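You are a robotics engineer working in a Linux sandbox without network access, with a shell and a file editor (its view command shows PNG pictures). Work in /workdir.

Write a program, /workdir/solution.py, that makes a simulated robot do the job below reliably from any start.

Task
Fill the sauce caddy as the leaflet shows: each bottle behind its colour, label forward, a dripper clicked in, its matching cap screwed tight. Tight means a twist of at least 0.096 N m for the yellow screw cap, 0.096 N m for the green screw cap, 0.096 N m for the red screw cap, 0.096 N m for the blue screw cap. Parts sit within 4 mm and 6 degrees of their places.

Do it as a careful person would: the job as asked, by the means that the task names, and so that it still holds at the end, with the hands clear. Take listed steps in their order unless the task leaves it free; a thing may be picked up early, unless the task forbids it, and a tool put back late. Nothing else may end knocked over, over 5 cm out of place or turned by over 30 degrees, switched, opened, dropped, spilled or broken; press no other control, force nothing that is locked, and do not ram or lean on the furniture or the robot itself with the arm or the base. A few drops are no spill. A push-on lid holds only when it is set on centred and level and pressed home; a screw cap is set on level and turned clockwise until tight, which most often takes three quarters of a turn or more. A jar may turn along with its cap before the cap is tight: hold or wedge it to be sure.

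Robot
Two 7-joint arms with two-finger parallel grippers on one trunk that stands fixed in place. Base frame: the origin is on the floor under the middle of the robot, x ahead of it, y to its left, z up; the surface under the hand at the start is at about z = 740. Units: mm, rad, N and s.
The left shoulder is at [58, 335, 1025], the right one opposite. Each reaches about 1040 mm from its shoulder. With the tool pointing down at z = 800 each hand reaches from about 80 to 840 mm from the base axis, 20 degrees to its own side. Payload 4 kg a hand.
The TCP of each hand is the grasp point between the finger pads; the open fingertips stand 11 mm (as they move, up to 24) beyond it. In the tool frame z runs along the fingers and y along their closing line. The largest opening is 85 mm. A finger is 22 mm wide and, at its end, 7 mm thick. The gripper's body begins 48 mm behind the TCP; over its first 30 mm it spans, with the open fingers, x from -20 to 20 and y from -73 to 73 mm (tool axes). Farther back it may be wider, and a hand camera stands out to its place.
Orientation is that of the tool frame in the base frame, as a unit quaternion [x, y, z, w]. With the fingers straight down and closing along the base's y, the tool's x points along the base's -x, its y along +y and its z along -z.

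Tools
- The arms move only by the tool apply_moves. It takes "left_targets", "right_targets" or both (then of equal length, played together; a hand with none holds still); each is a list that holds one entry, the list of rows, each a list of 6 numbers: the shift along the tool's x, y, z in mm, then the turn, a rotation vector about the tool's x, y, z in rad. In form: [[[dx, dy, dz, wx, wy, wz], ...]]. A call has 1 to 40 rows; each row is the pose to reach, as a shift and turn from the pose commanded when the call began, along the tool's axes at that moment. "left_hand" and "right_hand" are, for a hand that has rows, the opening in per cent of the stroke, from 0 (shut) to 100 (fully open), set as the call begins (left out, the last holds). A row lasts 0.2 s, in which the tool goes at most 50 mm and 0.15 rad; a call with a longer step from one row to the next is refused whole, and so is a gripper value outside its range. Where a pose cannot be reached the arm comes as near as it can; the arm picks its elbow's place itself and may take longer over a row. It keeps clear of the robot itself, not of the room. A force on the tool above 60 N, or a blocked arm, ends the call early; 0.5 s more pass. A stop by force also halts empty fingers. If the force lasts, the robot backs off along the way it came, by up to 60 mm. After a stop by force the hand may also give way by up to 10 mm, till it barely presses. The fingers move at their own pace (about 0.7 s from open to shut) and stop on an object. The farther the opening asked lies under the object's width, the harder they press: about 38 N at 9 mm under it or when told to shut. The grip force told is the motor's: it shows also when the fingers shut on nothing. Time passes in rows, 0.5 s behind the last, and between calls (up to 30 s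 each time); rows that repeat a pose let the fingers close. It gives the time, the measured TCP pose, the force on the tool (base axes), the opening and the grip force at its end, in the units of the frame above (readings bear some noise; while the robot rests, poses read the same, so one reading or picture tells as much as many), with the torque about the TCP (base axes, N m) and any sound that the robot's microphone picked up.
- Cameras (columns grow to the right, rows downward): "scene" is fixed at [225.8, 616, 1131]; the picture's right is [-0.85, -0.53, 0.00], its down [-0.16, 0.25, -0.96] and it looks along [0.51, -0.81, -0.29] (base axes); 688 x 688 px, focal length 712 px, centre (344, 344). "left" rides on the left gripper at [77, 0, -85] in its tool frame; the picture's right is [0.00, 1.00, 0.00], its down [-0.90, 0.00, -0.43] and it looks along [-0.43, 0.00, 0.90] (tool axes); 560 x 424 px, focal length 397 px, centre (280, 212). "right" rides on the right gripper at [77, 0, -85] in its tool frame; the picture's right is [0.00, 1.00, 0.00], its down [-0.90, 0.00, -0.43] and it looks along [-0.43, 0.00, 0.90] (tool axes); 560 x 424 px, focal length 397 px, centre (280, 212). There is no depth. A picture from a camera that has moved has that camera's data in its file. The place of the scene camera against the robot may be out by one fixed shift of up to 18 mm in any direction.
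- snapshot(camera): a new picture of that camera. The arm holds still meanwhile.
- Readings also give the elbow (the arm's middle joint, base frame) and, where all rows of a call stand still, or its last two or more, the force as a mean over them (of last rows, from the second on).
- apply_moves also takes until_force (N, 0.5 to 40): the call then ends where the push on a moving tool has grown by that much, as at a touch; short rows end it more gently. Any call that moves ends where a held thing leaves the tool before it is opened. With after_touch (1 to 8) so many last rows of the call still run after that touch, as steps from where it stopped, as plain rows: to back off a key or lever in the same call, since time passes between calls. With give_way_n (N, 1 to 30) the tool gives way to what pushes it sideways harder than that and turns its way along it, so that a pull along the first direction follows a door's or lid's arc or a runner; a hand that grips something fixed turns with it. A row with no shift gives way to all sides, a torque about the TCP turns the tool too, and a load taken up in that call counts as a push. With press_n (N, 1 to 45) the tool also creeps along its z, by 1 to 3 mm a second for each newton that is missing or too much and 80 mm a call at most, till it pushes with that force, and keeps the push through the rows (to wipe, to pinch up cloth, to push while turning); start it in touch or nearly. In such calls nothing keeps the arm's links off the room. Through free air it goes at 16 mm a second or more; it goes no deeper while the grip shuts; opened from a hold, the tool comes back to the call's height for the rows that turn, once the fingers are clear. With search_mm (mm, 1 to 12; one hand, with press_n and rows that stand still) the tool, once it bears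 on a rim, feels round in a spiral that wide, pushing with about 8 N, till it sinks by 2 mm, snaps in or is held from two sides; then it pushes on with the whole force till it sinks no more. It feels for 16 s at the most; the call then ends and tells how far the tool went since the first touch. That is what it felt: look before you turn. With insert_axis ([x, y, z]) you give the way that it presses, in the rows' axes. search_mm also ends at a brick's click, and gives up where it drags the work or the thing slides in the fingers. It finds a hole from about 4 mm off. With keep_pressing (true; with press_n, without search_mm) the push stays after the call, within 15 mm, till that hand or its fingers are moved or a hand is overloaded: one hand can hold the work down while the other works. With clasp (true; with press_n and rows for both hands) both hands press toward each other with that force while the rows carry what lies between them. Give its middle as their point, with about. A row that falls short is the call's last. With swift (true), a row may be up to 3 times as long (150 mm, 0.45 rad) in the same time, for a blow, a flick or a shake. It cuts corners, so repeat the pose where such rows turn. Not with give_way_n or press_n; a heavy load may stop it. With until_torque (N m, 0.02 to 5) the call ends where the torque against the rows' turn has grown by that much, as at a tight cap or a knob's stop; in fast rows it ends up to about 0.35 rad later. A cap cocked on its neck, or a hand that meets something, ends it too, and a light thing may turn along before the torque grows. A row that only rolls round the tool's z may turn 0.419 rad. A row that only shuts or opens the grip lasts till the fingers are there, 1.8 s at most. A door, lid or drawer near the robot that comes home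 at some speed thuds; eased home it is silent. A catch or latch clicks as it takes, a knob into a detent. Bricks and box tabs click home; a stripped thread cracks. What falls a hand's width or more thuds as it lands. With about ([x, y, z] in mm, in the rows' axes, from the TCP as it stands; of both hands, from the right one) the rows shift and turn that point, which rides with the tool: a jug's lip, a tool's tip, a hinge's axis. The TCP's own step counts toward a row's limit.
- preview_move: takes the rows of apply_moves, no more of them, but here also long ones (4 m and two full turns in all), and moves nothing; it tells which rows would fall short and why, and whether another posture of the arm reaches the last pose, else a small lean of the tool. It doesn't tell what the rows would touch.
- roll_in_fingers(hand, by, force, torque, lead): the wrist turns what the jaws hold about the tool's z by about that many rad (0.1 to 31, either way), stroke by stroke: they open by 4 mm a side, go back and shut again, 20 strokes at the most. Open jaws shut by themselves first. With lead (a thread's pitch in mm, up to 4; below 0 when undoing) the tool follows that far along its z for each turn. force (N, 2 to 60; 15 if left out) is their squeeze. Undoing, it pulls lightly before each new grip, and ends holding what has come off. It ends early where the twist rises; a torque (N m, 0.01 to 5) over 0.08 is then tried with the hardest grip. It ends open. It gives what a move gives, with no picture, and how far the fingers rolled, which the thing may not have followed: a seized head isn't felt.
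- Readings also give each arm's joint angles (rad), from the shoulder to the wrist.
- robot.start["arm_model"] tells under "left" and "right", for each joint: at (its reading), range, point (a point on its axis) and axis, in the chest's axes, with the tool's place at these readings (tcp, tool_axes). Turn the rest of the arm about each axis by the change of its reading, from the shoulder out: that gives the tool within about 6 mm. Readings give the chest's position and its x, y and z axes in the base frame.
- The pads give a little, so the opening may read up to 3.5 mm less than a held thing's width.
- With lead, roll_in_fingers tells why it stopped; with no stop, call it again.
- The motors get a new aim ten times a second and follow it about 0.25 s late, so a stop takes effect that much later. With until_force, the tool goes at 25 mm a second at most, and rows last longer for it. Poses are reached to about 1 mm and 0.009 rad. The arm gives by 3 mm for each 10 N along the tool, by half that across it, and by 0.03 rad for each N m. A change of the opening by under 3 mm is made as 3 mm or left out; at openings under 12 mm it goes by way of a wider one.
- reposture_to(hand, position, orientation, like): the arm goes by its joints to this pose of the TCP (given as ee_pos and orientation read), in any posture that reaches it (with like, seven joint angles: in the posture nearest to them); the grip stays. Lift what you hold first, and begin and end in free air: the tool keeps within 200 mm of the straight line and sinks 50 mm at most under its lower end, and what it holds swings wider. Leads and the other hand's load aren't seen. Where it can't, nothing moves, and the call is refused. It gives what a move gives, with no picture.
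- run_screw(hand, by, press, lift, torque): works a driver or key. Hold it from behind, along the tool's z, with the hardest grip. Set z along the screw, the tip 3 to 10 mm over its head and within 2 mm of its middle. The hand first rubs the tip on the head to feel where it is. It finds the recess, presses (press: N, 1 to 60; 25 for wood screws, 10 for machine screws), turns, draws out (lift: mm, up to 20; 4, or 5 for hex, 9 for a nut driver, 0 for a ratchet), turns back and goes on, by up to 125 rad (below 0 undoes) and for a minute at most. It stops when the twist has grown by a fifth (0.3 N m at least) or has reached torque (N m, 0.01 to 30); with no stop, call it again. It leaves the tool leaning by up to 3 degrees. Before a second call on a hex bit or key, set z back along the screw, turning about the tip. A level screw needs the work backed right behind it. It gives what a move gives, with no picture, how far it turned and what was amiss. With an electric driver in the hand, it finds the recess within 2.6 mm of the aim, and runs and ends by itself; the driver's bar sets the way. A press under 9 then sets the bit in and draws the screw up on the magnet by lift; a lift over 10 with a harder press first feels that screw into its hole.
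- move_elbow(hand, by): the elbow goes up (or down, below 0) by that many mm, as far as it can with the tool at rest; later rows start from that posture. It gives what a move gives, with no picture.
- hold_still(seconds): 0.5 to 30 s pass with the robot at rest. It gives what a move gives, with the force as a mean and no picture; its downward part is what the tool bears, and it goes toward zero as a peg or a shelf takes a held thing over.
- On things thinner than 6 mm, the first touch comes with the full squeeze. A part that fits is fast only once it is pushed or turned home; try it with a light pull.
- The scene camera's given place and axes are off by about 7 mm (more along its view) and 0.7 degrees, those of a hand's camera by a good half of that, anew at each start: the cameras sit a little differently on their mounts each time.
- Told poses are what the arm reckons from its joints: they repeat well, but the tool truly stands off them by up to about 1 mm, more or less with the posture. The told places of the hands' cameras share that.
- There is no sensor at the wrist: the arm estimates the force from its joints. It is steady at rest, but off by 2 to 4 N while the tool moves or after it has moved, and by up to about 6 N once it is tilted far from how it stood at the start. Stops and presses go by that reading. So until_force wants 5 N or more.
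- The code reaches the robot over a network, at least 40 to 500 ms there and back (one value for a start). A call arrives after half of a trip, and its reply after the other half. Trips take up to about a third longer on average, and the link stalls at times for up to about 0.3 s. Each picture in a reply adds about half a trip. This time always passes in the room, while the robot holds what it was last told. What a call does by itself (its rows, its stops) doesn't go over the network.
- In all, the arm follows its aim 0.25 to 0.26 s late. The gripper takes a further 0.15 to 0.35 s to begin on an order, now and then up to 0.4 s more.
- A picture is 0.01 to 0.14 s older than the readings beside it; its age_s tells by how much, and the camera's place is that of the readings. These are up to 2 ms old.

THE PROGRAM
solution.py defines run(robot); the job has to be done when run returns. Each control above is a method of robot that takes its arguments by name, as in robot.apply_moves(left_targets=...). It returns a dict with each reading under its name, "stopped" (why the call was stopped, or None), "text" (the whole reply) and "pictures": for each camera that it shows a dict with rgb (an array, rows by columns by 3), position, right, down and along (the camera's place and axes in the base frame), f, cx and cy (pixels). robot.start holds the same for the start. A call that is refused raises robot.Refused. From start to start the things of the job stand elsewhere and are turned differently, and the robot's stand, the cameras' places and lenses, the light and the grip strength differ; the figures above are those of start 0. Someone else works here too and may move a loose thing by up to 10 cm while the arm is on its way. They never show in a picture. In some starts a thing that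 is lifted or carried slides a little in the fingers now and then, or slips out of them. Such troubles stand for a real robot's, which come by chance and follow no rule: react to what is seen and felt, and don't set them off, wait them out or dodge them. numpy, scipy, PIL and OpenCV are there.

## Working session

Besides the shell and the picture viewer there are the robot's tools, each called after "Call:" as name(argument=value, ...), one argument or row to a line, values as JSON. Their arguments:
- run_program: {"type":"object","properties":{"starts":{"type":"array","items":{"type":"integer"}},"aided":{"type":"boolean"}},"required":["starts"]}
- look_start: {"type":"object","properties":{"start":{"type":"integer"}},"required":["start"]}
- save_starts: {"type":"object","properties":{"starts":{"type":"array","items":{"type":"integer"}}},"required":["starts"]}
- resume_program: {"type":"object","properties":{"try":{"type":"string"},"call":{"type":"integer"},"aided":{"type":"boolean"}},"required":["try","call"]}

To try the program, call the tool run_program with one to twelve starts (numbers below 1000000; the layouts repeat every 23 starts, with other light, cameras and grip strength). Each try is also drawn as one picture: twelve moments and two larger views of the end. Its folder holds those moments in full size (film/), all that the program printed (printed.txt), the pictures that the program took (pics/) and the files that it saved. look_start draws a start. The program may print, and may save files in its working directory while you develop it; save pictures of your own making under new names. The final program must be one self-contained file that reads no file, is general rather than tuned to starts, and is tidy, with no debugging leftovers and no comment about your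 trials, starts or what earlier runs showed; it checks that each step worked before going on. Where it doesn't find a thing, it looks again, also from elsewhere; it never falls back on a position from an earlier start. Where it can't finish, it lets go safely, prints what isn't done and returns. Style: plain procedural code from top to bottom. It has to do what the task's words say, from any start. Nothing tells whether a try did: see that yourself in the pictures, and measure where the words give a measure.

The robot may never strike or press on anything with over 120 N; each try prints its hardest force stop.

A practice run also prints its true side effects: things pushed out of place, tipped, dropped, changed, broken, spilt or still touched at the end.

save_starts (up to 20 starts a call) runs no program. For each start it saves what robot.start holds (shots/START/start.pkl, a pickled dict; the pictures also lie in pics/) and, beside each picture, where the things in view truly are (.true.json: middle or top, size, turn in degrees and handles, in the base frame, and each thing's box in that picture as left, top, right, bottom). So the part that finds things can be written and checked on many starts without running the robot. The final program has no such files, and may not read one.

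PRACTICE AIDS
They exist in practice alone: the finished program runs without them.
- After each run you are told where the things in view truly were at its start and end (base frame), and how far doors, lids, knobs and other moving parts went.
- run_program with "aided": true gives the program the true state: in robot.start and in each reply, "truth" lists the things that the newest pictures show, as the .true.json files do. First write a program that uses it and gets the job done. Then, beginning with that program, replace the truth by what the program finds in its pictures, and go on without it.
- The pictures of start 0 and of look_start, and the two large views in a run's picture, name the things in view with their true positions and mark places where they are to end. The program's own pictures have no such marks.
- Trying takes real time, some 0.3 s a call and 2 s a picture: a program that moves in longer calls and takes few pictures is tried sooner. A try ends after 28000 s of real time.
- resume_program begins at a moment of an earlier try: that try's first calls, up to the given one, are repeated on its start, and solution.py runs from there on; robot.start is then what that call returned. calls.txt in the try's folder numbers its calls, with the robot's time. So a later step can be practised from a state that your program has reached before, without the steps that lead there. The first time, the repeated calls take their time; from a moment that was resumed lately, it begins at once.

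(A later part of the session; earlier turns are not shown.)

```bash
cd /workdir; sed -n 860,1260p src/main.py; cat tmp/tail_seat.py; cat src/devtail.py
```

```text
def stand_bottle(robot, colour, place, tcp, tool):
    """Stand the held bottle on the table and see where it came to rest and which way its label faces."""
    set_down(robot, tcp, tool)
    pic = look_from(robot, place, HOVER, natural_yaw(place), PITCHES[0])
    point = see_neck(pic, place, 0, 20)
    if point is None:
        raise RuntimeError(f"the {colour} bottle is not where it was set down")
    state["bottles"][colour] = (point, find_label(robot, point, see_square(pic, point)))


def seated_neck(robot, colour, yaw, pitch):
    """The axis of the bottle in a pocket, seen from straight above."""
    point = pocket(colour, POCKET_FLOOR + BOTTLE_RING)
    neck = see_neck(look_from(robot, point, HOVER + 10, yaw, pitch, 56), point, POCKET_FLOOR, 6)
    if neck is None:
        raise RuntimeError(f"the {colour} bottle was not seen in its pocket")
    note("seated", colour, neck - point)  #D
    return neck


def neck_edges(pic, neck, drop, half):
    """The edges round the held bottle's neck, on a level grid that turns with the hand and lies lower by drop."""
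    grid = level_grid(-drop * UP, half, 0.4) @ yaw_matrix(yaw_of(pic["tool"])).T
    return np.dstack(edge_field(*sample(pic, grid + pic["tcp"] + pic["tool"] @ neck)))


def bottle_sag(gripped, carried, neck):
    """How far the held bottle has slid down between two pictures, given its neck in the tool frame."""
    before, drops = neck_edges(gripped, neck, 0, 12), np.arange(0, 40, 2)
    fits = [cv2.matchTemplate(neck_edges(carried, neck, drop, 20), before, cv2.TM_CCORR_NORMED).max() for drop in drops]
    note("sag", drops[np.argmax(fits)], max(fits), truth("-label"))  #D
    return drops[np.argmax(fits)]


def carry_to_pocket(robot, colour, point, pitch):
    """Carry the bottle gripped at a point into its pocket; tell whether it kept its place in the hand and went in."""
    gripped = look(robot)
    ring = see_neck(gripped, point, 0, 8, 0.4)
    if ring is None:
        raise RuntimeError("the gripped bottle was not seen")
    neck = (ring - gripped["tcp"]) @ gripped["tool"]
    foot = (at_height(ring, 0) - gripped["tcp"]) @ gripped["tool"] * [1, 0, 1]
    note("foot", foot)  #D
    rise(robot)
    if bottle_sag(gripped, look(robot), neck) > MOST_SAG:
        return False
    yaw = state["caddy"][1]
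    carried = look_from(robot, pocket(colour, 0) - 190 * heading(yaw), TRANSIT, yaw, pitch)
    note("carried", truth(colour + "-label"), tool_pose()[0])  #D
    if bottle_sag(gripped, carried, neck) > MOST_SAG:
        return False
    follow_caddy(colour, carried)
    tool = attitude(state["caddy"][1], pitch)
    seat = pocket(colour, POCKET_FLOOR) - tool @ foot
    travel(robot, at_height(seat, TRANSIT), tool)
    if not lower_into(robot, seat, tool, CADDY_TOP - POCKET_FLOOR + 5, 20):
        look(robot)  #D
        return False
    if tool_pose()[0][2] > seat[2] + 3:
        lower_to_touch(robot, 35, 12)
        note("pushed", tool_pose()[0] - seat)  #D
    return True


def place_bottle(robot, colour):
    """Put a bottle into its pocket. If it slides in the fingers or won't go in, stand it back for a new grip."""
    pitch = pocket_pitch(colour)
    measure_pocket(robot, colour, pitch)
    point = reach_for_bottle(robot, colour, "bottle", state["bottles"][colour][1], pitch)
    if not carry_to_pocket(robot, colour, point, pitch):
        print(f"The {colour} bottle slid in the fingers or did not go into its pocket; taking it anew.")
        stand_bottle(robot, colour, point, *state["held"]["from"])
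        return
    release(robot, 50)
    state["stage"][colour] = "bottle in"
    seated_neck(robot, colour, state["caddy"][1], pitch)


def neck_room(point, yaw, posts):
    return hand_room(grip_point("neck", point, yaw), attitude(yaw, PITCHES[0]), GRIPS["neck"][2], posts)


def move_bottle_aside(robot):
    """Carry a bottle that cannot be gripped as it stands, by its neck, to a place where it can."""
    best = None
    for colour, (point, yaw) in state["bottles"].items():
        posts = table_posts(point)
        picks = [y for y in range(-40, 61, 10) if neck_room(point, y, posts) > 0]
        for place in level_grid(np.array([670, -230, 0]), (100, 100), 20).reshape(-1, 3):
            if free_radius(place, posts) < 42:
                continue
            for pick in picks:
                turn = np.clip(-yaw, -30 - pick, 55 - pick)
                cost = apart(place, point) / 10 + abs(yaw + turn) + abs(pick + turn / 2 - natural_yaw(point)) / 5
                if (best is None or cost < best[0]) and neck_room(place, pick + turn, posts) > 0 \
                        and body_room(colour, place, np.clip(yaw + turn, -40, 50), posts) > 8:
                    best = (cost, colour, place, pick, turn)
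    if best is None:
        raise RuntimeError("there is no room to grip a bottle")
    _, colour, place, pick, turn = best
    note("aside", best)  #D
    reach_for_bottle(robot, colour, "neck", pick, PITCHES[0])
    stand_bottle(robot, colour, place, grip_point("neck", place, pick + turn), attitude(pick + turn, PITCHES[0]))


def lying_grip(point, neck, posts):
    """A grip across a fallen bottle, if possible one from its neck's end that lets the hand stand it up."""
    ends = [yaw for yaw in (wrapped(neck + 180), wrapped(neck)) if abs(yaw) < 100]
    for yaw, pitch in [(wrapped(neck + 180), 45)] + [(yaw, pitch) for pitch in (0, 15, 30, 45) for yaw in ends]:
        for along in (8, 18, 0):
            tcp = at_height(point + along * heading(neck), LYING_GRIP)
            if yaw in ends and hand_room(tcp, attitude(yaw, pitch), 52, posts) > -2:
                return tcp, yaw, pitch
    raise RuntimeError("there is no room to grip the fallen bottle")


def raise_bottle(robot):
    """Stand a fallen bottle up by rolling the hand over, or first lay it with its neck toward the robot."""
    seen = see_fallen(robot, state["fallen"].pop(state["failures"] % len(state["fallen"]))[0])
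    if seen is None:
        raise RuntimeError("the fallen bottle is not where it was")
    (point, neck), posts = seen, table_posts()
    tcp, yaw, pitch = lying_grip(point, neck, posts)
    note("lying grip", point, neck, tcp, yaw, pitch)  #D
    middle = np.array([660, -250, LYING_GRIP])
    place = max(level_grid(middle, 60, 10).reshape(-1, 3),
                key=lambda p: min(free_radius(p - [20, 0, 0], posts), 100) - apart(p, middle) / 50)
    travel(robot, at_height(tcp, HOVER), attitude(yaw, pitch), 52)
    settle(robot, tcp, attitude(yaw, pitch))
    take(robot, "bottle")
    if pitch == 45 and abs(wrapped(neck - yaw)) > 90:
        travel(robot, at_height(place, TRANSIT), attitude(0, 45))
        set_down(robot, at_height(place, BOTTLE_MIDDLE + apart(tcp, point)), attitude(180, -45))
        state["fallen"] = []
    else:
        ends = [end for end in range(-100, 101, 10) if hand_room(place, attitude(end, pitch), 52, []) > 0]
        end = min(ends, key=lambda end: abs(wrapped(neck + end - yaw - 160)))
        note("turn", place, end)  #D
        travel(robot, at_height(place, TRANSIT), attitude((yaw + end) / 2, pitch))
        set_down(robot, place, attitude(end, pitch))
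        state["fallen"].append((place, neck + end - yaw))


def seat_bottles(robot):
    """Seat the bottles one by one, always the one next that leaves the hand the most room, and fallen ones last."""
    for _ in range(60):
        if not loose_colours() or state["failures"] >= 2 * TRIES:
            return
        try:
            room = {colour: placing_room(colour) for colour in state["bottles"]}
            note("room", room)  #D
            if room and max(room.values()) >= 0:
                place_bottle(robot, max(room, key=room.get))
            elif room:
                move_bottle_aside(robot)
            elif state["fallen"]:
                raise_bottle(robot)
            else:
                find_bottles(robot)
        except (RuntimeError, robot.Refused) as reason:
            recover(robot, reason)
            state["bottles"], state["fallen"] = {}, []


# ---------------------------------------------------------------- drippers and caps

def neck_approach(colour):
    """The lean and the span of yaws with which the hand can work on a seated bottle's top."""
    for pitch in PITCHES:
        yaws = [yaw for yaw in state["caddy"][1] + np.arange(-16, 56, 2)
                if all(reachable(pocket(colour, z) - 6 * heading(yaw), attitude(yaw, pitch)) for z in (145, TRANSIT))]
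        if yaws and yaws[-1] - yaws[0] >= 50:
            return pitch, yaws[0], yaws[-1]
    raise RuntimeError(f"the {colour} bottle is out of reach")


def see_held(pic, outline, point):
    """The middle of the held cap's or dripper's top in the tool frame."""
    seen = see_round(pic, outline, point, 6, 0.3, 0.25)
    if seen is None:
        raise RuntimeError("the part was not seen where the fingers should hold it")
    return (seen - pic["tcp"]) @ pic["tool"]


def cap_front(pic, top):
    """How much farther ahead the held cap's far edge shows than its top, given in the tool frame, implies."""
    normals = np.array([heading(yaw_of(pic["tool"]) + turn) for turn in range(-40, 41, 4)])
    return np.median(edge_offsets(pic, pic["tcp"] + pic["tool"] @ top + CAP_RADIUS * normals, normals, 3)[0])


def pick_small_part(robot, kind, known, pitch):
    """Grip the cap or dripper near a known place; gives the middle of its top in the tool frame, and a picture."""
    outline = CAP if kind == "cap" else NOZZLE
    posts = [post for post in table_posts(known) if post[3] > 20]
    posts += [post for colour in COLOURS for post in bottle_posts(pocket(colour, 0), POCKET_FLOOR + 21)]
    options = {yaw: min(clearance(grip_point(kind, known, yaw), attitude(yaw, pitch), GRIPS[kind][2], posts), 10)
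               - abs(yaw - natural_yaw(known)) / 50 for yaw in range(-45, 76, 5)
               if reachable(grip_point(kind, known, yaw), attitude(yaw, pitch))}
    yaw = max(options, key=options.get, default=None)
    if yaw is None or options[yaw] < 0.5:
        raise RuntimeError(f"there is no room to grip the {kind}")
    note("pick", kind, known, yaw, options[yaw])  #D
    tool = attitude(yaw, pitch)
    seen = see_round(look_from(robot, known, 130, yaw, pitch, GRIPS[kind][2]), outline, known, 10, 0.5)
    if seen is None:
        raise RuntimeError(f"the {kind} is not where it was")
    move(robot, at_height(grip_point(kind, seen, yaw), 90), tool)
    settle(robot, grip_point(kind, seen, yaw), tool)
    if see_round(look(robot), outline, seen, 2.5, 0.3) is None:
        raise RuntimeError(f"the {kind} is not between the fingers")
    take(robot, kind)
    pic = look(robot)
    return see_held(pic, outline, seen), pic


def bring_over(robot, top, goal, tool):
    """Carry the held part's top to a goal and take a picture of how it sits in the fingers."""
    travel(robot, at_height(goal - tool @ top, TRANSIT), tool)
    settle(robot, goal - tool @ top, tool)
    return look(robot)


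def reach_for_top(robot, kind, colour, yaw, pitch):
    """Bring the open fingers round the dripper or cap that is on a bottle; gives its top, also in the tool frame."""
    outline, z, base = (CAP, CAP_TOP + 3, CAP_HEIGHT) if kind == "cap" else (NOZZLE, DRIPPER_TOP, DRIPPER_IN_STAND)
    pic = look_from(robot, pocket(colour, z), HOVER + 20, yaw, pitch, GRIPS[kind][2])
    point = see_round(pic, outline, pocket(colour, z), 8, 0.5)
    if point is None:
        raise RuntimeError(f"the {kind} on the {colour} bottle was not seen")
    tool = attitude(yaw, pitch)
    tcp = grip_point(kind, point, yaw) + (point[2] - base) * UP
    move(robot, at_height(tcp, HOVER + 20), tool)
    settle(robot, tcp, tool)
    return point, (point - tcp) @ tool


def press_home(robot, yaw):
    """Push down harder step by step until a click is heard, then ease off."""
    start = state["aim"]
    way = -UP - 0.08 * heading(yaw)
    for depth in range(14, 70, 6):
        reply = play(robot, state["aim"], line(state["aim"], (start[0] + depth * way, start[1]), 3))
        note("press", depth, tool_pose()[0] - start[0], reply["right_ft_force"], state["clicked"])  #D
        if state["clicked"] or np.linalg.norm(reply["right_ft_force"]) > 46:
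            break
    play(robot, state["aim"], line(state["aim"], start, 8))


def set_dripper_on(robot, colour, yaw, pitch):
    if not state["drippers"]:
        raise RuntimeError("no dripper was found")
    tool = attitude(yaw, pitch)
    neck = seated_neck(robot, colour, yaw, pitch)
    known = min(state["drippers"], key=lambda point: apart(point, neck))
    top, _ = pick_small_part(robot, "dripper", known, pitch)
    state["drippers"] = [point for point in state["drippers"] if point is not known]
    pic = bring_over(robot, top, at_height(neck, NECK_TOP + DRIPPER_LENGTH + 9), tool)
    top = see_held(pic, NOZZLE, pic["tcp"] + pic["tool"] @ top)
    note("dripper top", top)  #D
    state["clicked"] = False
    if not lower_into(robot, at_height(neck, DRIPPER_TOP + 1.5) - tool @ top, tool, 11, 3.5):
        raise RuntimeError(f"the dripper did not enter the {colour} bottle")
    state["stage"][colour] = "dripper on"


def fit_dripper(robot, colour):
    pitch, low, high = neck_approach(colour)
    yaw = (low + high) / 2
    if state["stage"][colour] == "dripper on":
        reach_for_top(robot, "dripper", colour, yaw, pitch)
        take(robot, "dripper")
    else:
        set_dripper_on(robot, colour, yaw, pitch)
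    state["held"] = None
    press_home(robot, yaw)
    release(robot, GRIPS["dripper"][2])
    if not state["clicked"]:
        raise RuntimeError(f"the dripper did not click into the {colour} bottle")
    state["stage"][colour] = "dripper in"


def set_cap_on(robot, colour, yaw, pitch):
    """Set a bottle's cap level on its thread; gives the cap's top, and that in the tool frame."""
    if colour not in state["caps"]:
        raise RuntimeError(f"the {colour} cap was not found")
    tool = attitude(yaw, pitch)
    point = pocket(colour, DRIPPER_TOP)
    seen = see_round(look_from(robot, point, HOVER + 15, yaw, pitch, 56), NOZZLE, point, 7, 0.4)
    if seen is None:
        raise RuntimeError(f"the dripper of the {colour} bottle was not seen")
    top, gripped = pick_small_part(robot, "cap", state["caps"][colour], pitch)
    del state["caps"][colour]
    carried = bring_over(robot, top, at_height(seen, NECK_TOP + CAP_HEIGHT + 12), tool)
    note("cap front", cap_front(carried, top), cap_front(gripped, top))  #D
    if abs(cap_front(carried, top) - cap_front(gripped, top)) > 0.6 + 0.2 * state["failures"]:
        raise RuntimeError(f"the {colour} cap has slid in the fingers and may not be level")
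    start = at_height(seen, THREAD_START)
    if not lower_into(robot, start - tool @ top, tool, 12, 3.5):
        raise RuntimeError(f"the {colour} cap did not go onto its neck")
    state["held"], state["twists"], state["stage"][colour] = None, [], "cap on"
    return start, top


def swing(robot, origin, point, top, pitch, yaws):
    """Turn the hand from one yaw to another about an upright axis, with a cap's top at a point on it."""
    tools = [attitude(yaw, pitch) for yaw in np.linspace(*yaws, int(abs(yaws[1] - yaws[0]) / 7.5) + 2)[1:]]
    play(robot, origin, [(point - tool @ top, tool) for tool in tools])


def twist_felt():
    """The twist against a clockwise turn, in N m, from the torque reading and from how far the wrist gives."""
    lag = Rotation.from_matrix(tool_pose()[1] @ state["aim"][1].T).as_rotvec()[2]
    return (state["reply"]["right_ft_torque"][2] + lag / 0.03) / 2


def feel_cap(robot, point):
    """Lift the hand off the cap whose top is near a point, and feel that top's height with the shut fingertips."""
    tcp, tool = tool_pose()
    corner = tool @ FINGERTIP
    move(robot, at_height(tcp, point[2] + 12 - corner[2]), step=15)
    move(robot, point + 12 * UP - corner, width=0)
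    lower_to_touch(robot, 32)
    height = (tool_pose()[0] + corner)[2]
    move(robot, tool_pose()[0] + 15 * UP, step=15, width=GRIPS["cap"][2])
    return height


def screw_cap(robot, colour):
    """Turn a cap stroke by stroke until it is down and the fingers, which limit the twist, slip round it."""
    pitch, low, high = neck_approach(colour)
    if state["stage"][colour] == "cap on":
        point, top = reach_for_top(robot, "cap", colour, high, pitch)
    else:
        point, top = set_cap_on(robot, colour, high, pitch)
    middle, span = (low + high) / 2, high - low
    free_strokes = int(np.ceil(THREAD_TURN / span))
    twists = state["twists"]
    for _ in range(free_strokes + 8):
        set_fingers(robot, SCREW_GRIP)
        for yaws in ((high, middle), (middle, low)):
            point[2] = max(point[2] - THREAD_PITCH * span / 720, CAP_TOP)
            swing(robot, state["aim"], point - 1.5 * UP, top, pitch, yaws)
            twists.append(twist_felt())
        note("stroke", len(twists) // 2 * span, np.array(twists[-2:]), tool_pose()[0] + tool_pose()[1] @ top - point, state["reply"]["right_ft_force"], state["reply"]["right_finger_force"])  #D
        set_fingers(robot, GRIPS["cap"][2] - 4)
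        twist = np.mean(twists[-4:]) - np.mean(twists[:2 * free_strokes - 4])
        tight = len(twists) >= 2 * free_strokes + 4 and twist > TIGHT
        if tight:
            break
        swing(robot, tool_pose(), point, top, pitch, (low, middle))
        tuck_elbow(robot, 70)
        swing(robot, tool_pose(), point, top, pitch, (middle, high))
    height = feel_cap(robot, point)
    note("cap done", colour, len(twists) // 2, free_strokes, twist, pitch, height, truth(colour + " screw"))  #D
    if not tight or abs(height - CAP_TOP) > 4:
        raise RuntimeError(f"the {colour} cap is not screwed down tight")
    state["stage"][colour] = "cap tight"


# ---------------------------------------------------------------- the job

def try_step(robot, step, colour):
    """Do one step on one bottle; after a failure, let go, look over the table anew and try again."""
    state["failures"] = 0
    while state["failures"] < TRIES:
        try:
            if state["failures"]:
                look_again(robot)
            step(robot, colour)
            return
        except (RuntimeError, robot.Refused) as reason:
            recover(robot, reason)


def run(robot):
    state.update(reply=robot.start, level=740.0, mount=np.zeros(6), eye=np.array([77.0, 0, -85]), told=[],
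                 failures=0, held=None, topped=False, clicked=False, bottles={}, fallen=[], caps={}, drippers=[],
                 stage=dict.fromkeys(COLOURS, "loose"))
    get_ready(robot)
    for _ in range(4):
        try:
            explore(robot)
            break
        except (RuntimeError, robot.Refused) as reason:
            recover(robot, reason)
    else:
        print("Nothing is done: the caddy could not be found and measured.")
        return
    seat_bottles(robot)
    state.update(topped=True, bottles={})
    for before, step in (("bottle in", fit_dripper), ("dripper in", screw_cap)):
        for colour in COLOURS:
            if state["stage"][colour] == before:
                try_step(robot, step, colour)
    let_go(robot)
    left = {colour: stage for colour, stage in state["stage"].items() if stage != "cap tight"}
    for colour, stage in left.items():
        print(f"Not done: the {colour} bottle got no further than '{stage}'.")
    if not left:
        print("Done: four bottles are in their pockets, with drippers clicked in and caps tight.")

def run(robot):
    robot = Spy(robot)
    state.update(reply=robot.start, level=740.0, mount=np.zeros(6), eye=np.array([77.0, 0, -85]), told=[],
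                 failures=0, held=None, topped=False, clicked=False, bottles={}, caps={}, drippers=[], fallen=[],
                 stage=dict.fromkeys(COLOURS, "loose"))
    explore(robot)
    seat_bottles(robot)
    print(state["stage"])


import pickle, time
np.set_printoptions(precision=2, suppress=True, linewidth=250, legacy='1.25')
PICS = []
LOG = open('notes.txt', 'w')
DEV = {'n': 0, 'truth': []}
def fmt(a):
    if isinstance(a, (float, np.floating)): return '%.3f' % a
    if isinstance(a, (tuple, list)): return '(' + ' '.join(fmt(b) for b in a) + ')'
    if isinstance(a, dict): return ' '.join(k + ':' + fmt(b) for k, b in a.items())
    return str(a)
def note(*a):
    LOG.write('%d/%d ' % (DEV['n'], len(PICS) - 1) + ' '.join(fmt(b) for b in a) + '\n'); LOG.flush()
def truth(n):
    return [(t['centre'], t['yaw'], t['tilt']) for t in DEV['truth'] if n in t['name']]
def keep(pic):
    PICS.append(pic)
    if len(PICS) > 3: PICS[-4] = None
    d = {k: v for k, v in pic.items() if k not in ('rgb', 'clear')}
    d['png'] = cv2.imencode('.png', pic['rgb'].astype(np.uint8))[1]
    d['state'] = {k: v for k, v in state.items() if k not in ('reply', 'survey')}
    d['truth'] = DEV['truth']; d['call'] = DEV['n']
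    pickle.dump(d, open('p%03d.pkl' % (len(PICS) - 1), 'wb'))
class Spy:
    def __init__(s, r): s.r = r; s.start = r.start; s.Refused = r.Refused; s.f = open('moves.txt', 'w')
    def __getattr__(s, name):
        def f(**k):
            DEV['n'] += 1
            r = getattr(s.r, name)(**k)
            if r.get('truth'): DEV['truth'] = r['truth']
            if 'right_ee_pos' in r:
                extra = [l for l in r['text'].split('\n') if not l.startswith(('left', 'right', 'chest', 'clock', 'truth', 'stopped', 'hardest', 'stops so'))]
                s.f.write('%d %s t%s %s F%s T%s w%s %s J%s E%s %s %s\n' % (DEV['n'], name[:5], r['clock'], r['right_ee_pos'], r['right_ft_force'], r['right_ft_torque'], r['right_gripper_width'], r['right_finger_force'], r['right_joint angles'], r['right_elbow'], r['stopped'] or '', extra or '')); s.f.flush()
                if extra: note('EXTRA', ' | '.join(extra)[:200])
            return r
        return f
_print = print
def print(*a):
    note('PRINT', *a); _print(*a)
_run = run
def run(robot):
    t = time.time()
    _run(Spy(robot))
    _print('calls', DEV['n'], 'pics', len(PICS), 'clock', state['reply']['clock'], 'real', round(time.time() - t))
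```

```bash
cd /workdir; cat src/main.py src/devtail.py tmp/tail_seat.py > solution.py; python -m py_compile solution.py; ls runs | tail -20; for s in 300 302 303 304 305 306 307 308 309; do echo $s; tail -2 runs/030_start$s/calls.txt | cut -c1-100; cat runs/030_start$s/printed.txt | cut -c1-300; done
```

```text
029_start216
029_start217
029_start218
029_start219
029_start220
029_start221
029_start222
029_start223
030_start300
030_start301
030_start302
030_start303
030_start304
030_start305
030_start306
030_start307
030_start308
030_start309
031_start301
032_start220
300
66 109.9 s apply_moves
67 110.3 s snapshot
push red-label bottle -4 45
push blue-label bottle 176 114
15 {'name': 'red-label bottle', 'centre': [756.0, -186.0, 761.0], 'size': [42.0, 42.0, 116.0], 'yaw': -100.0, 'tilt': 90, 'foot_top_z': [740.0, 782.0]}
16 {'name': 'blue-label bottle', 'centre': [604.0, -333.0, 761.0], 'size': [42.0, 42.0, 116.0], 'yaw': -88.0, 'tilt': 90, 'foot_top_z': [740.0, 782.0]}
302
64 80.2 s apply_moves
65 80.3 s snapshot
push green-label bottle -60 31
push blue-label bottle -34 61
15 {'name': 'green-label bottle', 'centre': [664.0, -216.0, 761.0], 'size': [42.0, 42.0, 116.0], 'yaw': 121.0, 'tilt': 90, 'foot_top_z': [740.0, 782.0]}
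16 {'name': 'blue-label bottle', 'centre': [663.0, -359.0, 761.0], 'size': [42.0, 42.0, 116.0], 'yaw': -129.0, 'tilt': 90, 'foot_top_z': [740.0, 782.0]}
303
62 73.7 s apply_moves
63 73.7 s snapshot
push red-label bottle -91 58
push blue-label bottle 66 24
15 {'name': 'red-label bottle', 'centre': [700.0, -294.0, 761.0], 'size': [42.0, 42.0, 116.0], 'yaw': 94.0, 'tilt': 90, 'foot_top_z': [740.0, 782.0]}
16 {'name': 'blue-label bottle', 'centre': [617.0, -239.0, 761.0], 'size': [42.0, 42.0, 116.0], 'yaw': 64.0, 'tilt': 90, 'foot_top_z': [740.0, 782.0]}
304
65 87.3 s apply_moves
66 87.5 s snapshot
push red-label bottle -27 51
push blue-label bottle 97 41
15 {'name': 'red-label bottle', 'centre': [824.0, -238.0, 761.0], 'size': [42.0, 42.0, 116.0], 'yaw': -111.0, 'tilt': 90, 'foot_top_z': [740.0, 782.0]}
16 {'name': 'blue-label bottle', 'centre': [669.0, -162.0, 761.0], 'size': [42.0, 42.0, 116.0], 'yaw': 98.0, 'tilt': 90, 'foot_top_z': [740.0, 782.0]}
305
66 89.0 s apply_moves
67 89.2 s snapshot
push yellow-label bottle 24 63
push red-label bottle -97 25
15 {'name': 'yellow-label bottle', 'centre': [777.0, -272.0, 761.0], 'size': [42.0, 42.0, 116.0], 'yaw': -63.0, 'tilt': 90, 'foot_top_z': [740.0, 782.0]}
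16 {'name': 'red-label bottle', 'centre': [693.0, -277.0, 761.0], 'size': [42.0, 42.0, 116.0], 'yaw': 76.0, 'tilt': 90, 'foot_top_z': [740.0, 782.0]}
306
68 87.7 s apply_moves
69 87.8 s snapshot
push blue-label bottle 4 49
push green-label bottle -25 3
15 {'name': 'green-label bottle', 'centre': [631.0, -153.0, 761.0], 'size': [42.0, 42.0, 116.0], 'yaw': -106.0, 'tilt': 90, 'foot_top_z': [740.0, 782.0]}
16 {'name': 'blue-label bottle', 'centre': [801.0, -320.0, 761.0], 'size': [42.0, 42.0, 116.0], 'yaw': -93.0, 'tilt': 90, 'foot_top_z': [740.0, 782.0]}
307
62 76.8 s apply_moves
63 76.9 s snapshot
push red-label bottle -126 30
push blue-label bottle 21 -14
15 {'name': 'red-label bottle', 'centre': [684.0, -276.0, 761.0], 'size': [42.0, 42.0, 116.0], 'yaw': 64.0, 'tilt': 90, 'foot_top_z': [740.0, 782.0]}
16 {'name': 'blue-label bottle', 'centre': [606.0, -209.0, 761.0], 'size': [42.0, 42.0, 116.0], 'yaw': 55.0, 'tilt': 90, 'foot_top_z': [740.0, 782.0]}
308
67 108.0 s apply_moves
68 108.3 s snapshot
push red-label bottle -22 31
push blue-label bottle 88 28
15 {'name': 'red-label bottle', 'centre': [772.0, -248.0, 761.0], 'size': [42.0, 42.0, 116.0], 'yaw': -112.0, 'tilt': 90, 'foot_top_z': [740.0, 782.0]}
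16 {'name': 'blue-label bottle', 'centre': [644.0, -244.0, 761.0], 'size': [42.0, 42.0, 116.0], 'yaw': 88.0, 'tilt': 90, 'foot_top_z': [740.0, 782.0]}
309
67 95.6 s apply_moves
68 95.8 s snapshot
push yellow-label bottle -144 93
push red-label bottle 29 18
15 {'name': 'yellow-label bottle', 'centre': [711.0, -324.0, 761.0], 'size': [42.0, 42.0, 116.0], 'yaw': -54.0, 'tilt': 90, 'foot_top_z': [740.0, 782.0]}
16 {'name': 'red-label bottle', 'centre': [766.0, -159.0, 761.0], 'size': [42.0, 42.0, 116.0], 'yaw': -60.0, 'tilt': 90, 'foot_top_z': [740.0, 782.0]}
```

Call:
resume_program(
  try="030_start300",
  call=67,
)

```text
start 300: the program ran to its end; ended at 1015 s after 506 calls; force stops 0; side effects: none; picture: runs/033_start300/film.png
truly, at the start (base frame, mm): sauce caddy middle [762.0, 15.0, 758.0], turned -94.0 degrees; yellow-label bottle middle [775.0, -286.0, 798.0], turned -104.0 degrees; green-label bottle middle [573.0, -182.0, 798.0], turned -91.0 degrees; red-label bottle middle [687.0, -174.0, 798.0], turned -100.0 degrees; blue-label bottle middle [674.0, -330.0, 798.0], turned -88.0 degrees; white dripper middle [637.0, 143.0, 760.0], turned -1.0 degrees; yellow screw cap middle [575.0, 70.0, 757.0], turned 19.0 degrees; white dripper middle [637.0, 95.0, 760.0], turned -1.0 degrees; green screw cap middle [565.0, -91.0, 757.0], turned 31.0 degrees; white dripper middle [636.0, 47.0, 760.0], turned -1.0 degrees; red screw cap middle [566.0, 176.0, 757.0], turned 10.0 degrees; white dripper middle [635.0, -1.0, 760.0], turned -1.0 degrees; blue screw cap middle [637.0, -115.0, 757.0], turned 6.0 degrees; dripper stand middle [636.0, 71.0, 748.0], turned -91.0 degrees
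truly, at the end (base frame, mm): sauce caddy middle [762.0, 15.0, 758.0], turned -94.0 degrees; yellow-label bottle middle [778.0, 116.0, 808.0], turned -94.0 degrees; green-label bottle middle [773.0, 49.0, 808.0], turned -94.0 degrees; red-label bottle middle [768.0, -19.0, 808.0], turned -94.0 degrees; blue-label bottle middle [763.0, -87.0, 808.0], turned -94.0 degrees; white dripper middle [637.0, 143.0, 760.0], turned -1.0 degrees; yellow screw cap middle [575.0, 70.0, 757.0], turned 19.0 degrees; white dripper middle [637.0, 95.0, 760.0], turned -1.0 degrees; green screw cap middle [565.0, -91.0, 757.0], turned 31.0 degrees; white dripper middle [636.0, 47.0, 760.0], turned -1.0 degrees; red screw cap middle [566.0, 176.0, 757.0], turned 10.0 degrees; white dripper middle [635.0, -1.0, 760.0], turned -1.0 degrees; blue screw cap middle [637.0, -115.0, 757.0], turned 6.0 degrees; sauce caddy leaflet middle [950.0, -106.0, 873.0], turned -88.0 degrees; dripper stand middle [636.0, 71.0, 748.0], turned -91.0 degrees
The red bottle slid in the fingers or did not go into its pocket; taking it anew.
{'yellow': 'bottle in', 'green': 'bottle in', 'red': 'bottle in', 'blue': 'bottle in'}
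```

Call:
resume_program(
  try="030_start304",
  call=66,
)

```text
start 304: the program ran to its end; ended at 896 s after 500 calls; force stops 0; side effects: none; picture: runs/034_start304/film.png
truly, at the start (base frame, mm): sauce caddy middle [765.0, 10.0, 758.0], turned -90.0 degrees; yellow-label bottle middle [753.0, -296.0, 798.0], turned -61.0 degrees; green-label bottle middle [576.0, -140.0, 798.0], turned -117.0 degrees; red-label bottle middle [758.0, -213.0, 798.0], turned -111.0 degrees; blue-label bottle middle [679.0, -231.0, 798.0], turned -82.0 degrees; white dripper middle [644.0, 134.0, 760.0], turned -5.0 degrees; yellow screw cap middle [548.0, 39.0, 757.0], turned 12.0 degrees; white dripper middle [640.0, 86.0, 760.0], turned -5.0 degrees; green screw cap middle [601.0, -78.0, 757.0], turned 6.0 degrees; white dripper middle [636.0, 39.0, 760.0], turned -5.0 degrees; red screw cap middle [557.0, 136.0, 757.0], turned -1.0 degrees; white dripper middle [632.0, -9.0, 760.0], turned -5.0 degrees; blue screw cap middle [568.0, -25.0, 757.0], turned 15.0 degrees; dripper stand middle [638.0, 62.0, 748.0], turned -95.0 degrees
truly, at the end (base frame, mm): sauce caddy middle [765.0, 10.0, 758.0], turned -90.0 degrees; yellow-label bottle middle [772.0, 113.0, 808.0], turned -90.0 degrees; green-label bottle middle [772.0, 44.0, 808.0], turned -90.0 degrees; red-label bottle middle [773.0, -24.0, 808.0], turned -90.0 degrees; blue-label bottle middle [774.0, -92.0, 808.0], turned -90.0 degrees; white dripper middle [644.0, 134.0, 760.0], turned -5.0 degrees; yellow screw cap middle [548.0, 39.0, 757.0], turned 12.0 degrees; white dripper middle [640.0, 86.0, 760.0], turned -5.0 degrees; green screw cap middle [601.0, -78.0,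 757.0], turned 6.0 degrees; white dripper middle [636.0, 39.0, 760.0], turned -5.0 degrees; red screw cap middle [557.0, 136.0, 757.0], turned -1.0 degrees; white dripper middle [632.0, -9.0, 760.0], turned -5.0 degrees; blue screw cap middle [568.0, -25.0, 757.0], turned 15.0 degrees; sauce caddy leaflet middle [993.0, -34.0, 873.0], turned -85.0 degrees; dripper stand middle [638.0, 62.0, 748.0], turned -95.0 degrees
{'yellow': 'bottle in', 'green': 'bottle in', 'red': 'bottle in', 'blue': 'bottle in'}
```

Call:
resume_program(
  try="030_start305",
  call=67,
)

```text
start 305: the program ran to its end; ended at 848 s after 482 calls; force stops 0; side effects: none; picture: runs/035_start305/film.png
truly, at the start (base frame, mm): sauce caddy middle [770.0, 6.0, 758.0], turned -97.0 degrees; yellow-label bottle middle [714.0, -305.0, 798.0], turned -63.0 degrees; green-label bottle middle [594.0, -187.0, 798.0], turned -88.0 degrees; red-label bottle middle [711.0, -209.0, 798.0], turned -104.0 degrees; blue-label bottle middle [562.0, -250.0, 798.0], turned -100.0 degrees; white dripper middle [633.0, 94.0, 760.0], turned 7.0 degrees; yellow screw cap middle [574.0, 51.0, 757.0], turned -9.0 degrees; white dripper middle [640.0, 47.0, 760.0], turned 7.0 degrees; green screw cap middle [612.0, -117.0, 757.0], turned -3.0 degrees; white dripper middle [646.0, -1.0, 760.0], turned 7.0 degrees; red screw cap middle [570.0, 116.0, 757.0], turned 2.0 degrees; white dripper middle [652.0, -49.0, 760.0], turned 7.0 degrees; blue screw cap middle [550.0, -28.0, 757.0], turned 0.0 degrees; dripper stand middle [643.0, 23.0, 748.0], turned -83.0 degrees
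truly, at the end (base frame, mm): sauce caddy middle [770.0, 6.0, 758.0], turned -97.0 degrees; yellow-label bottle middle [790.0, 107.0, 808.0], turned -97.0 degrees; green-label bottle middle [782.0, 39.0, 808.0], turned -96.0 degrees; red-label bottle middle [774.0, -28.0, 808.0], turned -96.0 degrees; blue-label bottle middle [766.0, -97.0, 808.0], turned -97.0 degrees; white dripper middle [633.0, 94.0, 760.0], turned 7.0 degrees; yellow screw cap middle [574.0, 51.0, 757.0], turned -9.0 degrees; white dripper middle [640.0, 47.0, 760.0], turned 7.0 degrees; green screw cap middle [612.0, -117.0, 757.0], turned -3.0 degrees; white dripper middle [646.0, -1.0, 760.0], turned 7.0 degrees; red screw cap middle [570.0, 116.0, 757.0], turned 2.0 degrees; white dripper middle [652.0, -49.0, 760.0], turned 7.0 degrees; blue screw cap middle [550.0, -28.0, 757.0], turned 0.0 degrees; dripper stand middle [643.0, 23.0, 748.0], turned -83.0 degrees; sauce caddy leaflet middle [996.0, -74.0, 873.0], turned -90.0 degrees
Trying again: the fingers closed to 0.0 mm instead of on the bottle
{'yellow': 'bottle in', 'green': 'bottle in', 'red': 'bottle in', 'blue': 'bottle in'}
```

```bash
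cd /workdir; grep -n -E "fallen|lying|turn|PRINT|room|bottle " runs/035_start305/notes.txt | cut -c1-200 | head -60
```

```text
15:26/8 room 
19:33/10 bottle green ([ 594.58 -187.08  109.  ] 2.464)
22:39/12 bottle blue ([ 562.46 -249.83  109.  ] -9.324)
30:57/18 fallen? [ 766 -281   28] [ 764. -279.   30.] 27 0.642
31:59/19 fallen? [ 700 -264   28] [ 697. -262.   30.] 255 0.715
32:59/19 room green:-14.191 blue:-2.808
41:82/23 room green:-2.777 blue:11.971
55:109/29 into bottle True [-0.55 -0.58  0.22] [759.5  -96.1   86.54] (2.000 0.400 0.100)
58:114/30 room green:21.725
72:140/36 into bottle True [-0.17  0.    0.14] [775.3   39.5   87.54] (1.700 0.100 0.300)
75:145/37 room 
76:150/38 fallen? [ 764.11 -279.36   30.  ] [ 764.11 -279.36   30.  ] 27 0.644
77:150/38 lying grip [ 764.33 -279.08   30.  ] 26.970 [ 771.46 -275.45   29.  ] 26.970 15
79:156/38 turn [ 600 -230   29] 100
81:167/38 into bottle True [0.2  0.6  0.84] [ 600.2  -229.4    29.84] (-0.400 -0.300 0.500)
82:169/38 room 
83:177/39 fallen? [ 696.93 -262.55   30.  ] [ 696.93 -262.55   30.  ] 255 0.708
84:177/39 lying grip [ 696.85 -262.48   30.  ] 255.915 [ 694.9  -270.24   29.  ] 75.915 0
86:186/39 turn [ 720 -310   29] -20
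88:197/39 into bottle True [0.4  0.1  0.34] [ 720.4  -309.9    29.34] (-0.700 1.500 -0.900)
89:199/39 room 
90:204/40 fallen? [ 600 -230   29] [ 602. -239.   30.] 99 0.674
91:204/40 lying grip [ 602.38 -238.74   30.  ] 99.917 [ 601.   -230.86   29.  ] -80.083 45
94:232/40 into bottle True [ 0.5   1.   -0.86] [ 600.5  -219.     50.14] (1.800 0.300 0.100)
95:234/40 room 
103:263/48 bottle yellow ([ 610.04 -219.23  109.  ] 0.212)
109:276/52 fallen? [ 729 -314   28] [ 728. -313.   30.] 159 0.610
110:276/52 room yellow:38.686
124:307/58 into bottle True [-0.29  0.34  0.05] [783.4  107.3   87.04] (0.800 1.100 -1.000)
127:312/59 room 
128:318/60 fallen? [ 728.4  -312.99   30.  ] [ 728.4  -312.99   30.  ] 159 0.618
129:318/60 lying grip [ 728.76 -312.4    30.  ] 160.281 [ 721.23 -309.7    29.  ] -19.719 45
131:325/60 PRINT Trying again: the fingers closed to 0.0 mm instead of on the bottle
132:326/60 room 
145:361/72 fallen? [ 654 -377   28] [ 653. -376.   30.] 153 0.599
146:361/72 room 
147:363/73 fallen? [ 653.49 -376.62   30.  ] [ 653.49 -376.62   30.  ] 153 0.607
148:363/73 lying grip [ 653.46 -376.85   30.  ] 153.630 [ 646.3  -373.29   29.  ] -26.370 45
151:383/73 into bottle True [-0.6  -0.1  -1.56] [ 659.4  -250.1    49.44] (0.600 -0.300 -1.100)
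152:385/73 room 
161:421/83 bottle red ([ 669.01 -249.52  109.  ] 90.125)
162:421/83 room red:-99
171:449/87 room red:70.382
185:477/93 into bottle True [-0.07  0.66  0.09] [767.5  -27.2   87.24] (2.500 0.600 0.000)
188:482/94 PRINT yellow:bottle in green:bottle in red:bottle in blue:bottle in
```

Call:
resume_program(
  try="030_start302",
  call=65,
)

```text
start 302: the program ran to its end; ended at 745 s after 444 calls; force stops 0; side effects: none; picture: runs/036_start302/film.png
truly, at the start (base frame, mm): sauce caddy middle [772.0, 29.0, 758.0], turned -94.0 degrees; yellow-label bottle middle [762.0, -267.0, 798.0], turned -73.0 degrees; green-label bottle middle [628.0, -156.0, 798.0], turned -59.0 degrees; red-label bottle middle [709.0, -184.0, 798.0], turned -109.0 degrees; blue-label bottle middle [609.0, -315.0, 798.0], turned -129.0 degrees; white dripper middle [637.0, 163.0, 760.0], turned 2.0 degrees; yellow screw cap middle [635.0, -41.0, 757.0], turned -12.0 degrees; white dripper middle [639.0, 115.0, 760.0], turned 2.0 degrees; green screw cap middle [635.0, -94.0, 757.0], turned 15.0 degrees; white dripper middle [641.0, 67.0, 760.0], turned 2.0 degrees; red screw cap middle [582.0, 172.0, 757.0], turned -20.0 degrees; white dripper middle [644.0, 19.0, 760.0], turned 2.0 degrees; blue screw cap middle [559.0, -46.0, 757.0], turned -7.0 degrees; dripper stand middle [640.0, 91.0, 748.0], turned -88.0 degrees
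truly, at the end (base frame, mm): sauce caddy middle [773.0, 29.0, 758.0], turned -94.0 degrees; yellow-label bottle middle [787.0, 131.0, 808.0], turned -94.0 degrees; green-label bottle middle [783.0, 63.0, 808.0], turned -94.0 degrees; red-label bottle middle [778.0, -6.0, 808.0], turned -94.0 degrees; blue-label bottle middle [775.0, -73.0, 808.0], turned -94.0 degrees; white dripper middle [637.0, 163.0, 760.0], turned 2.0 degrees; yellow screw cap middle [635.0, -41.0, 757.0], turned -12.0 degrees; white dripper middle [639.0, 115.0, 760.0], turned 2.0 degrees; green screw cap middle [635.0, -94.0, 757.0], turned 15.0 degrees; white dripper middle [641.0, 67.0, 760.0], turned 2.0 degrees; red screw cap middle [582.0, 172.0, 757.0], turned -20.0 degrees; white dripper middle [644.0, 19.0, 760.0], turned 2.0 degrees; blue screw cap middle [559.0, -46.0, 757.0], turned -7.0 degrees; sauce caddy leaflet middle [993.0, -92.0, 873.0], turned -93.0 degrees; dripper stand middle [640.0, 91.0, 748.0], turned -88.0 degrees
{'yellow': 'bottle in', 'green': 'bottle in', 'red': 'bottle in', 'blue': 'bottle in'}
```

Call:
resume_program(
  try="030_start306",
  call=69,
)

```text
start 306: the program ran to its end; ended at 1333 s after 858 calls; force stops 0; side effects: none; picture: runs/037_start306/film.png
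truly, at the start (base frame, mm): sauce caddy middle [792.0, 12.0, 758.0], turned -79.0 degrees; yellow-label bottle middle [731.0, -255.0, 798.0], turned -85.0 degrees; green-label bottle middle [569.0, -131.0, 798.0], turned -116.0 degrees; red-label bottle middle [658.0, -205.0, 798.0], turned -69.0 degrees; blue-label bottle middle [731.0, -316.0, 798.0], turned -94.0 degrees; white dripper middle [646.0, 90.0, 760.0], turned 9.0 degrees; yellow screw cap middle [654.0, 158.0, 757.0], turned 13.0 degrees; white dripper middle [654.0, 43.0, 760.0], turned 9.0 degrees; green screw cap middle [557.0, -68.0, 757.0], turned 13.0 degrees; white dripper middle [661.0, -5.0, 760.0], turned 9.0 degrees; red screw cap middle [548.0, 54.0, 757.0], turned -14.0 degrees; white dripper middle [669.0, -52.0, 760.0], turned 9.0 degrees; blue screw cap middle [652.0, -109.0, 757.0], turned 8.0 degrees; dripper stand middle [658.0, 19.0, 748.0], turned -81.0 degrees
truly, at the end (base frame, mm): sauce caddy middle [793.0, 12.0, 758.0], turned -79.0 degrees; yellow-label bottle middle [782.0, 113.0, 808.0], turned -79.0 degrees; green-label bottle middle [795.0, 46.0, 808.0], turned -80.0 degrees; red-label bottle middle [807.0, -20.0, 808.0], turned -80.0 degrees; blue-label bottle middle [819.0, -87.0, 808.0], turned -80.0 degrees; white dripper middle [646.0, 90.0, 760.0], turned 9.0 degrees; yellow screw cap middle [654.0, 158.0, 757.0], turned 13.0 degrees; white dripper middle [654.0, 43.0, 760.0], turned 9.0 degrees; green screw cap middle [557.0, -68.0, 757.0], turned 13.0 degrees; white dripper middle [661.0, -5.0, 760.0], turned 9.0 degrees; red screw cap middle [548.0, 54.0, 757.0], turned -14.0 degrees; white dripper middle [669.0, -52.0, 760.0], turned 9.0 degrees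; blue screw cap middle [652.0, -109.0, 757.0], turned 8.0 degrees; dripper stand middle [658.0, 19.0, 748.0], turned -81.0 degrees; sauce caddy leaflet middle [1009.0, -35.0, 873.0], turned -89.0 degrees
Trying again: there is no room to grip the fallen bottle
Trying again: there is no room to grip the fallen bottle
Trying again: there is no room to grip the fallen bottle
Trying again: there is no room to grip the fallen bottle
Trying again: there is no room to grip the fallen bottle
Trying again: there is no room to grip the fallen bottle
Trying again: there is no room to grip the fallen bottle
Trying again: there is no room to grip the fallen bottle
Trying again: there is no room to grip the fallen bottle
Trying again: there is no room to grip the fallen bottle
Trying again: there is no room to grip the fallen bottle
Trying again: there is no room to grip the fallen bottle
{'yellow': 'bottle in', 'green': 'bottle in', 'red': 'bottle in', 'blue': 'bottle in'}
```

Call:
resume_program(
  try="030_start309",
  call=68,
)

```text
start 309: the program ran to its end; ended at 831 s after 437 calls; force stops 0; side effects: none; picture: runs/038_start309/film.png
truly, at the start (base frame, mm): sauce caddy middle [792.0, 35.0, 758.0], turned -76.0 degrees; yellow-label bottle middle [767.0, -282.0, 798.0], turned -54.0 degrees; green-label bottle middle [616.0, -152.0, 798.0], turned -59.0 degrees; red-label bottle middle [706.0, -194.0, 798.0], turned -60.0 degrees; blue-label bottle middle [595.0, -251.0, 798.0], turned -66.0 degrees; white dripper middle [664.0, 73.0, 760.0], turned 1.0 degrees; yellow screw cap middle [555.0, 47.0, 757.0], turned 29.0 degrees; white dripper middle [665.0, 25.0, 760.0], turned 1.0 degrees; green screw cap middle [574.0, -61.0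, 757.0], turned -13.0 degrees; white dripper middle [666.0, -23.0, 760.0], turned 1.0 degrees; red screw cap middle [549.0, 129.0, 757.0], turned -10.0 degrees; white dripper middle [667.0, -71.0, 760.0], turned 1.0 degrees; blue screw cap middle [591.0, -10.0, 757.0], turned -6.0 degrees; dripper stand middle [666.0, 1.0, 748.0], turned -89.0 degrees
truly, at the end (base frame, mm): sauce caddy middle [792.0, 35.0, 758.0], turned -76.0 degrees; yellow-label bottle middle [776.0, 136.0, 808.0], turned -76.0 degrees; green-label bottle middle [792.0, 69.0, 808.0], turned -76.0 degrees; red-label bottle middle [808.0, 4.0, 808.0], turned -76.0 degrees; blue-label bottle middle [824.0, -63.0, 808.0], turned -76.0 degrees; white dripper middle [664.0, 73.0, 760.0], turned 1.0 degrees; yellow screw cap middle [555.0, 47.0, 757.0], turned 29.0 degrees; white dripper middle [665.0, 25.0, 760.0], turned 1.0 degrees; green screw cap middle [574.0, -61.0, 757.0], turned -13.0 degrees; white dripper middle [666.0, -23.0, 760.0], turned 1.0 degrees; red screw cap middle [549.0, 129.0, 757.0], turned -10.0 degrees; white dripper middle [667.0, -71.0, 760.0], turned 1.0 degrees; blue screw cap middle [591.0, -10.0, 757.0], turned -6.0 degrees; dripper stand middle [666.0, 1.0, 748.0], turned -89.0 degrees; sauce caddy leaflet middle [1001.0, -90.0, 873.0], turned -91.0 degrees; blue napkin middle [745.0, 530.0, 740.0], its own corners [[561.0, 719.0, 741.0], [559.0, 356.0, 741.0], [920.0, 347.0, 741.0], [922.0, 711.0, 741.0]], 100% lying open
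{'yellow': 'bottle in', 'green': 'bottle in', 'red': 'bottle in', 'blue': 'bottle in'}
```

```bash
cd /workdir; grep -n -E "fallen|lying|turn|PRINT" runs/037_start306/notes.txt | cut -c1-200 | head -80
```

```text
31:62/19 fallen? [ 618 -150   28] [ 616. -149.   30.] 345 0.638
32:66/20 fallen? [ 788 -324   28] [ 785. -318.   30.] 354 0.626
68:134/35 fallen? [ 615.06 -149.15   30.  ] [ 617.06 -149.15   30.  ] 345 0.634
69:134/35 PRINT Trying again: there is no room to grip the fallen bottle
84:177/48 fallen? [ 788 -320   28] [ 786. -317.   30.] 354 0.659
85:181/49 fallen? [ 617 -150   28] [ 616. -149.   30.] 345 0.643
87:183/50 fallen? [ 616.13 -149.56   30.  ] [ 616.13 -149.56   30.  ] 345 0.642
88:183/50 PRINT Trying again: there is no room to grip the fallen bottle
103:226/63 fallen? [ 788 -321   28] [ 786. -318.   30.] 354 0.667
104:230/64 fallen? [ 617 -152   28] [ 616. -149.   30.] 345 0.663
106:234/65 fallen? [ 786.12 -318.36   30.  ] [ 786.12 -317.36   30.  ] 354 0.656
107:234/65 lying grip [ 786.08 -318.38   30.  ] 355.260 [ 794.05 -319.04   29.  ] -4.740 15
109:239/65 turn [ 640 -280   29] 100
113:262/66 fallen? [ 615.81 -149.17   30.  ] [ 615.81 -149.17   30.  ] 345 0.655
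114:262/66 PRINT Trying again: there is no room to grip the fallen bottle
126:295/76 fallen? [ 642 -288   28] [ 640. -288.   30.] 99 0.660
127:298/77 fallen? [ 617 -153   28] [ 616. -149.   30.] 345 0.638
129:300/78 fallen? [ 615.93 -149.45   30.  ] [ 615.93 -149.45   30.  ] 345 0.641
130:300/78 PRINT Trying again: there is no room to grip the fallen bottle
142:333/88 fallen? [ 642 -288   28] [ 640. -287.   30.] 99 0.668
143:336/89 fallen? [ 617 -150   28] [ 616. -149.   30.] 345 0.660
145:339/90 fallen? [ 640.42 -286.86   30.  ] [ 640.42 -287.86   30.  ] 99 0.645
146:339/90 lying grip [ 640.63 -287.66   30.  ] 99.489 [ 639.31 -279.77   29.  ] -80.511 45
164:411/102 fallen? [ 617 -150   28] [ 616. -149.   30.] 345 0.652
184:446/110 fallen? [ 615.93 -149.4    30.  ] [ 616.93 -149.4    30.  ] 345 0.642
185:446/110 PRINT Trying again: there is no room to grip the fallen bottle
199:481/122 fallen? [ 618 -149   28] [ 616. -149.   30.] 345 0.662
201:483/123 fallen? [ 616.05 -149.57   30.  ] [ 616.05 -148.57   30.  ] 345 0.658
202:483/123 PRINT Trying again: there is no room to grip the fallen bottle
215:518/134 fallen? [ 617 -154   28] [ 617. -149.   30.] 345 0.638
217:520/135 fallen? [ 617.18 -148.05   30.  ] [ 616.18 -149.05   30.  ] 345 0.641
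218:520/135 PRINT Trying again: there is no room to grip the fallen bottle
230:551/145 fallen? [ 617 -150   28] [ 617. -149.   30.] 345 0.659
232:553/146 fallen? [ 616.43 -149.74   30.  ] [ 616.43 -148.74   30.  ] 345 0.650
233:553/146 PRINT Trying again: there is no room to grip the fallen bottle
247:591/158 fallen? [ 619 -148   28] [ 616. -149.   30.] 345 0.662
249:593/159 fallen? [ 615.93 -149.38   30.  ] [ 615.93 -149.38   30.  ] 345 0.653
250:593/159 PRINT Trying again: there is no room to grip the fallen bottle
262:625/169 fallen? [ 617 -154   28] [ 617. -149.   30.] 345 0.645
264:627/170 fallen? [ 616.74 -149.64   30.  ] [ 616.74 -149.64   30.  ] 345 0.644
265:627/170 PRINT Trying again: there is no room to grip the fallen bottle
277:658/180 fallen? [ 616 -150   28] [ 616. -149.   30.] 345 0.649
279:660/181 fallen? [ 616.12 -149.8    30.  ] [ 616.12 -149.8    30.  ] 345 0.649
280:660/181 PRINT Trying again: there is no room to grip the fallen bottle
294:698/193 fallen? [ 619 -148   28] [ 617. -149.   30.] 345 0.663
296:700/194 fallen? [ 616.6  -149.43   30.  ] [ 616.6  -149.43   30.  ] 345 0.659
297:700/194 PRINT Trying again: there is no room to grip the fallen bottle
309:732/204 fallen? [ 617 -153   28] [ 617. -149.   30.] 345 0.641
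311:734/205 fallen? [ 616.51 -149.58   30.  ] [ 613.51 -148.58   30.  ] 345 0.646
312:734/205 lying grip [ 613.2  -148.72   30.  ] 345.065 [ 613.2  -148.72   29.  ] -14.935 0
314:741/205 turn [ 660 -250   29] 100
318:764/206 fallen? [ 660 -250   29] [ 659. -246.   30.] 99 0.649
319:764/206 lying grip [ 658.66 -246.23   30.  ] 99.036 [ 657.41 -238.33   29.  ] -80.964 45
349:858/221 PRINT yellow:bottle in green:bottle in red:bottle in blue:bottle in
```

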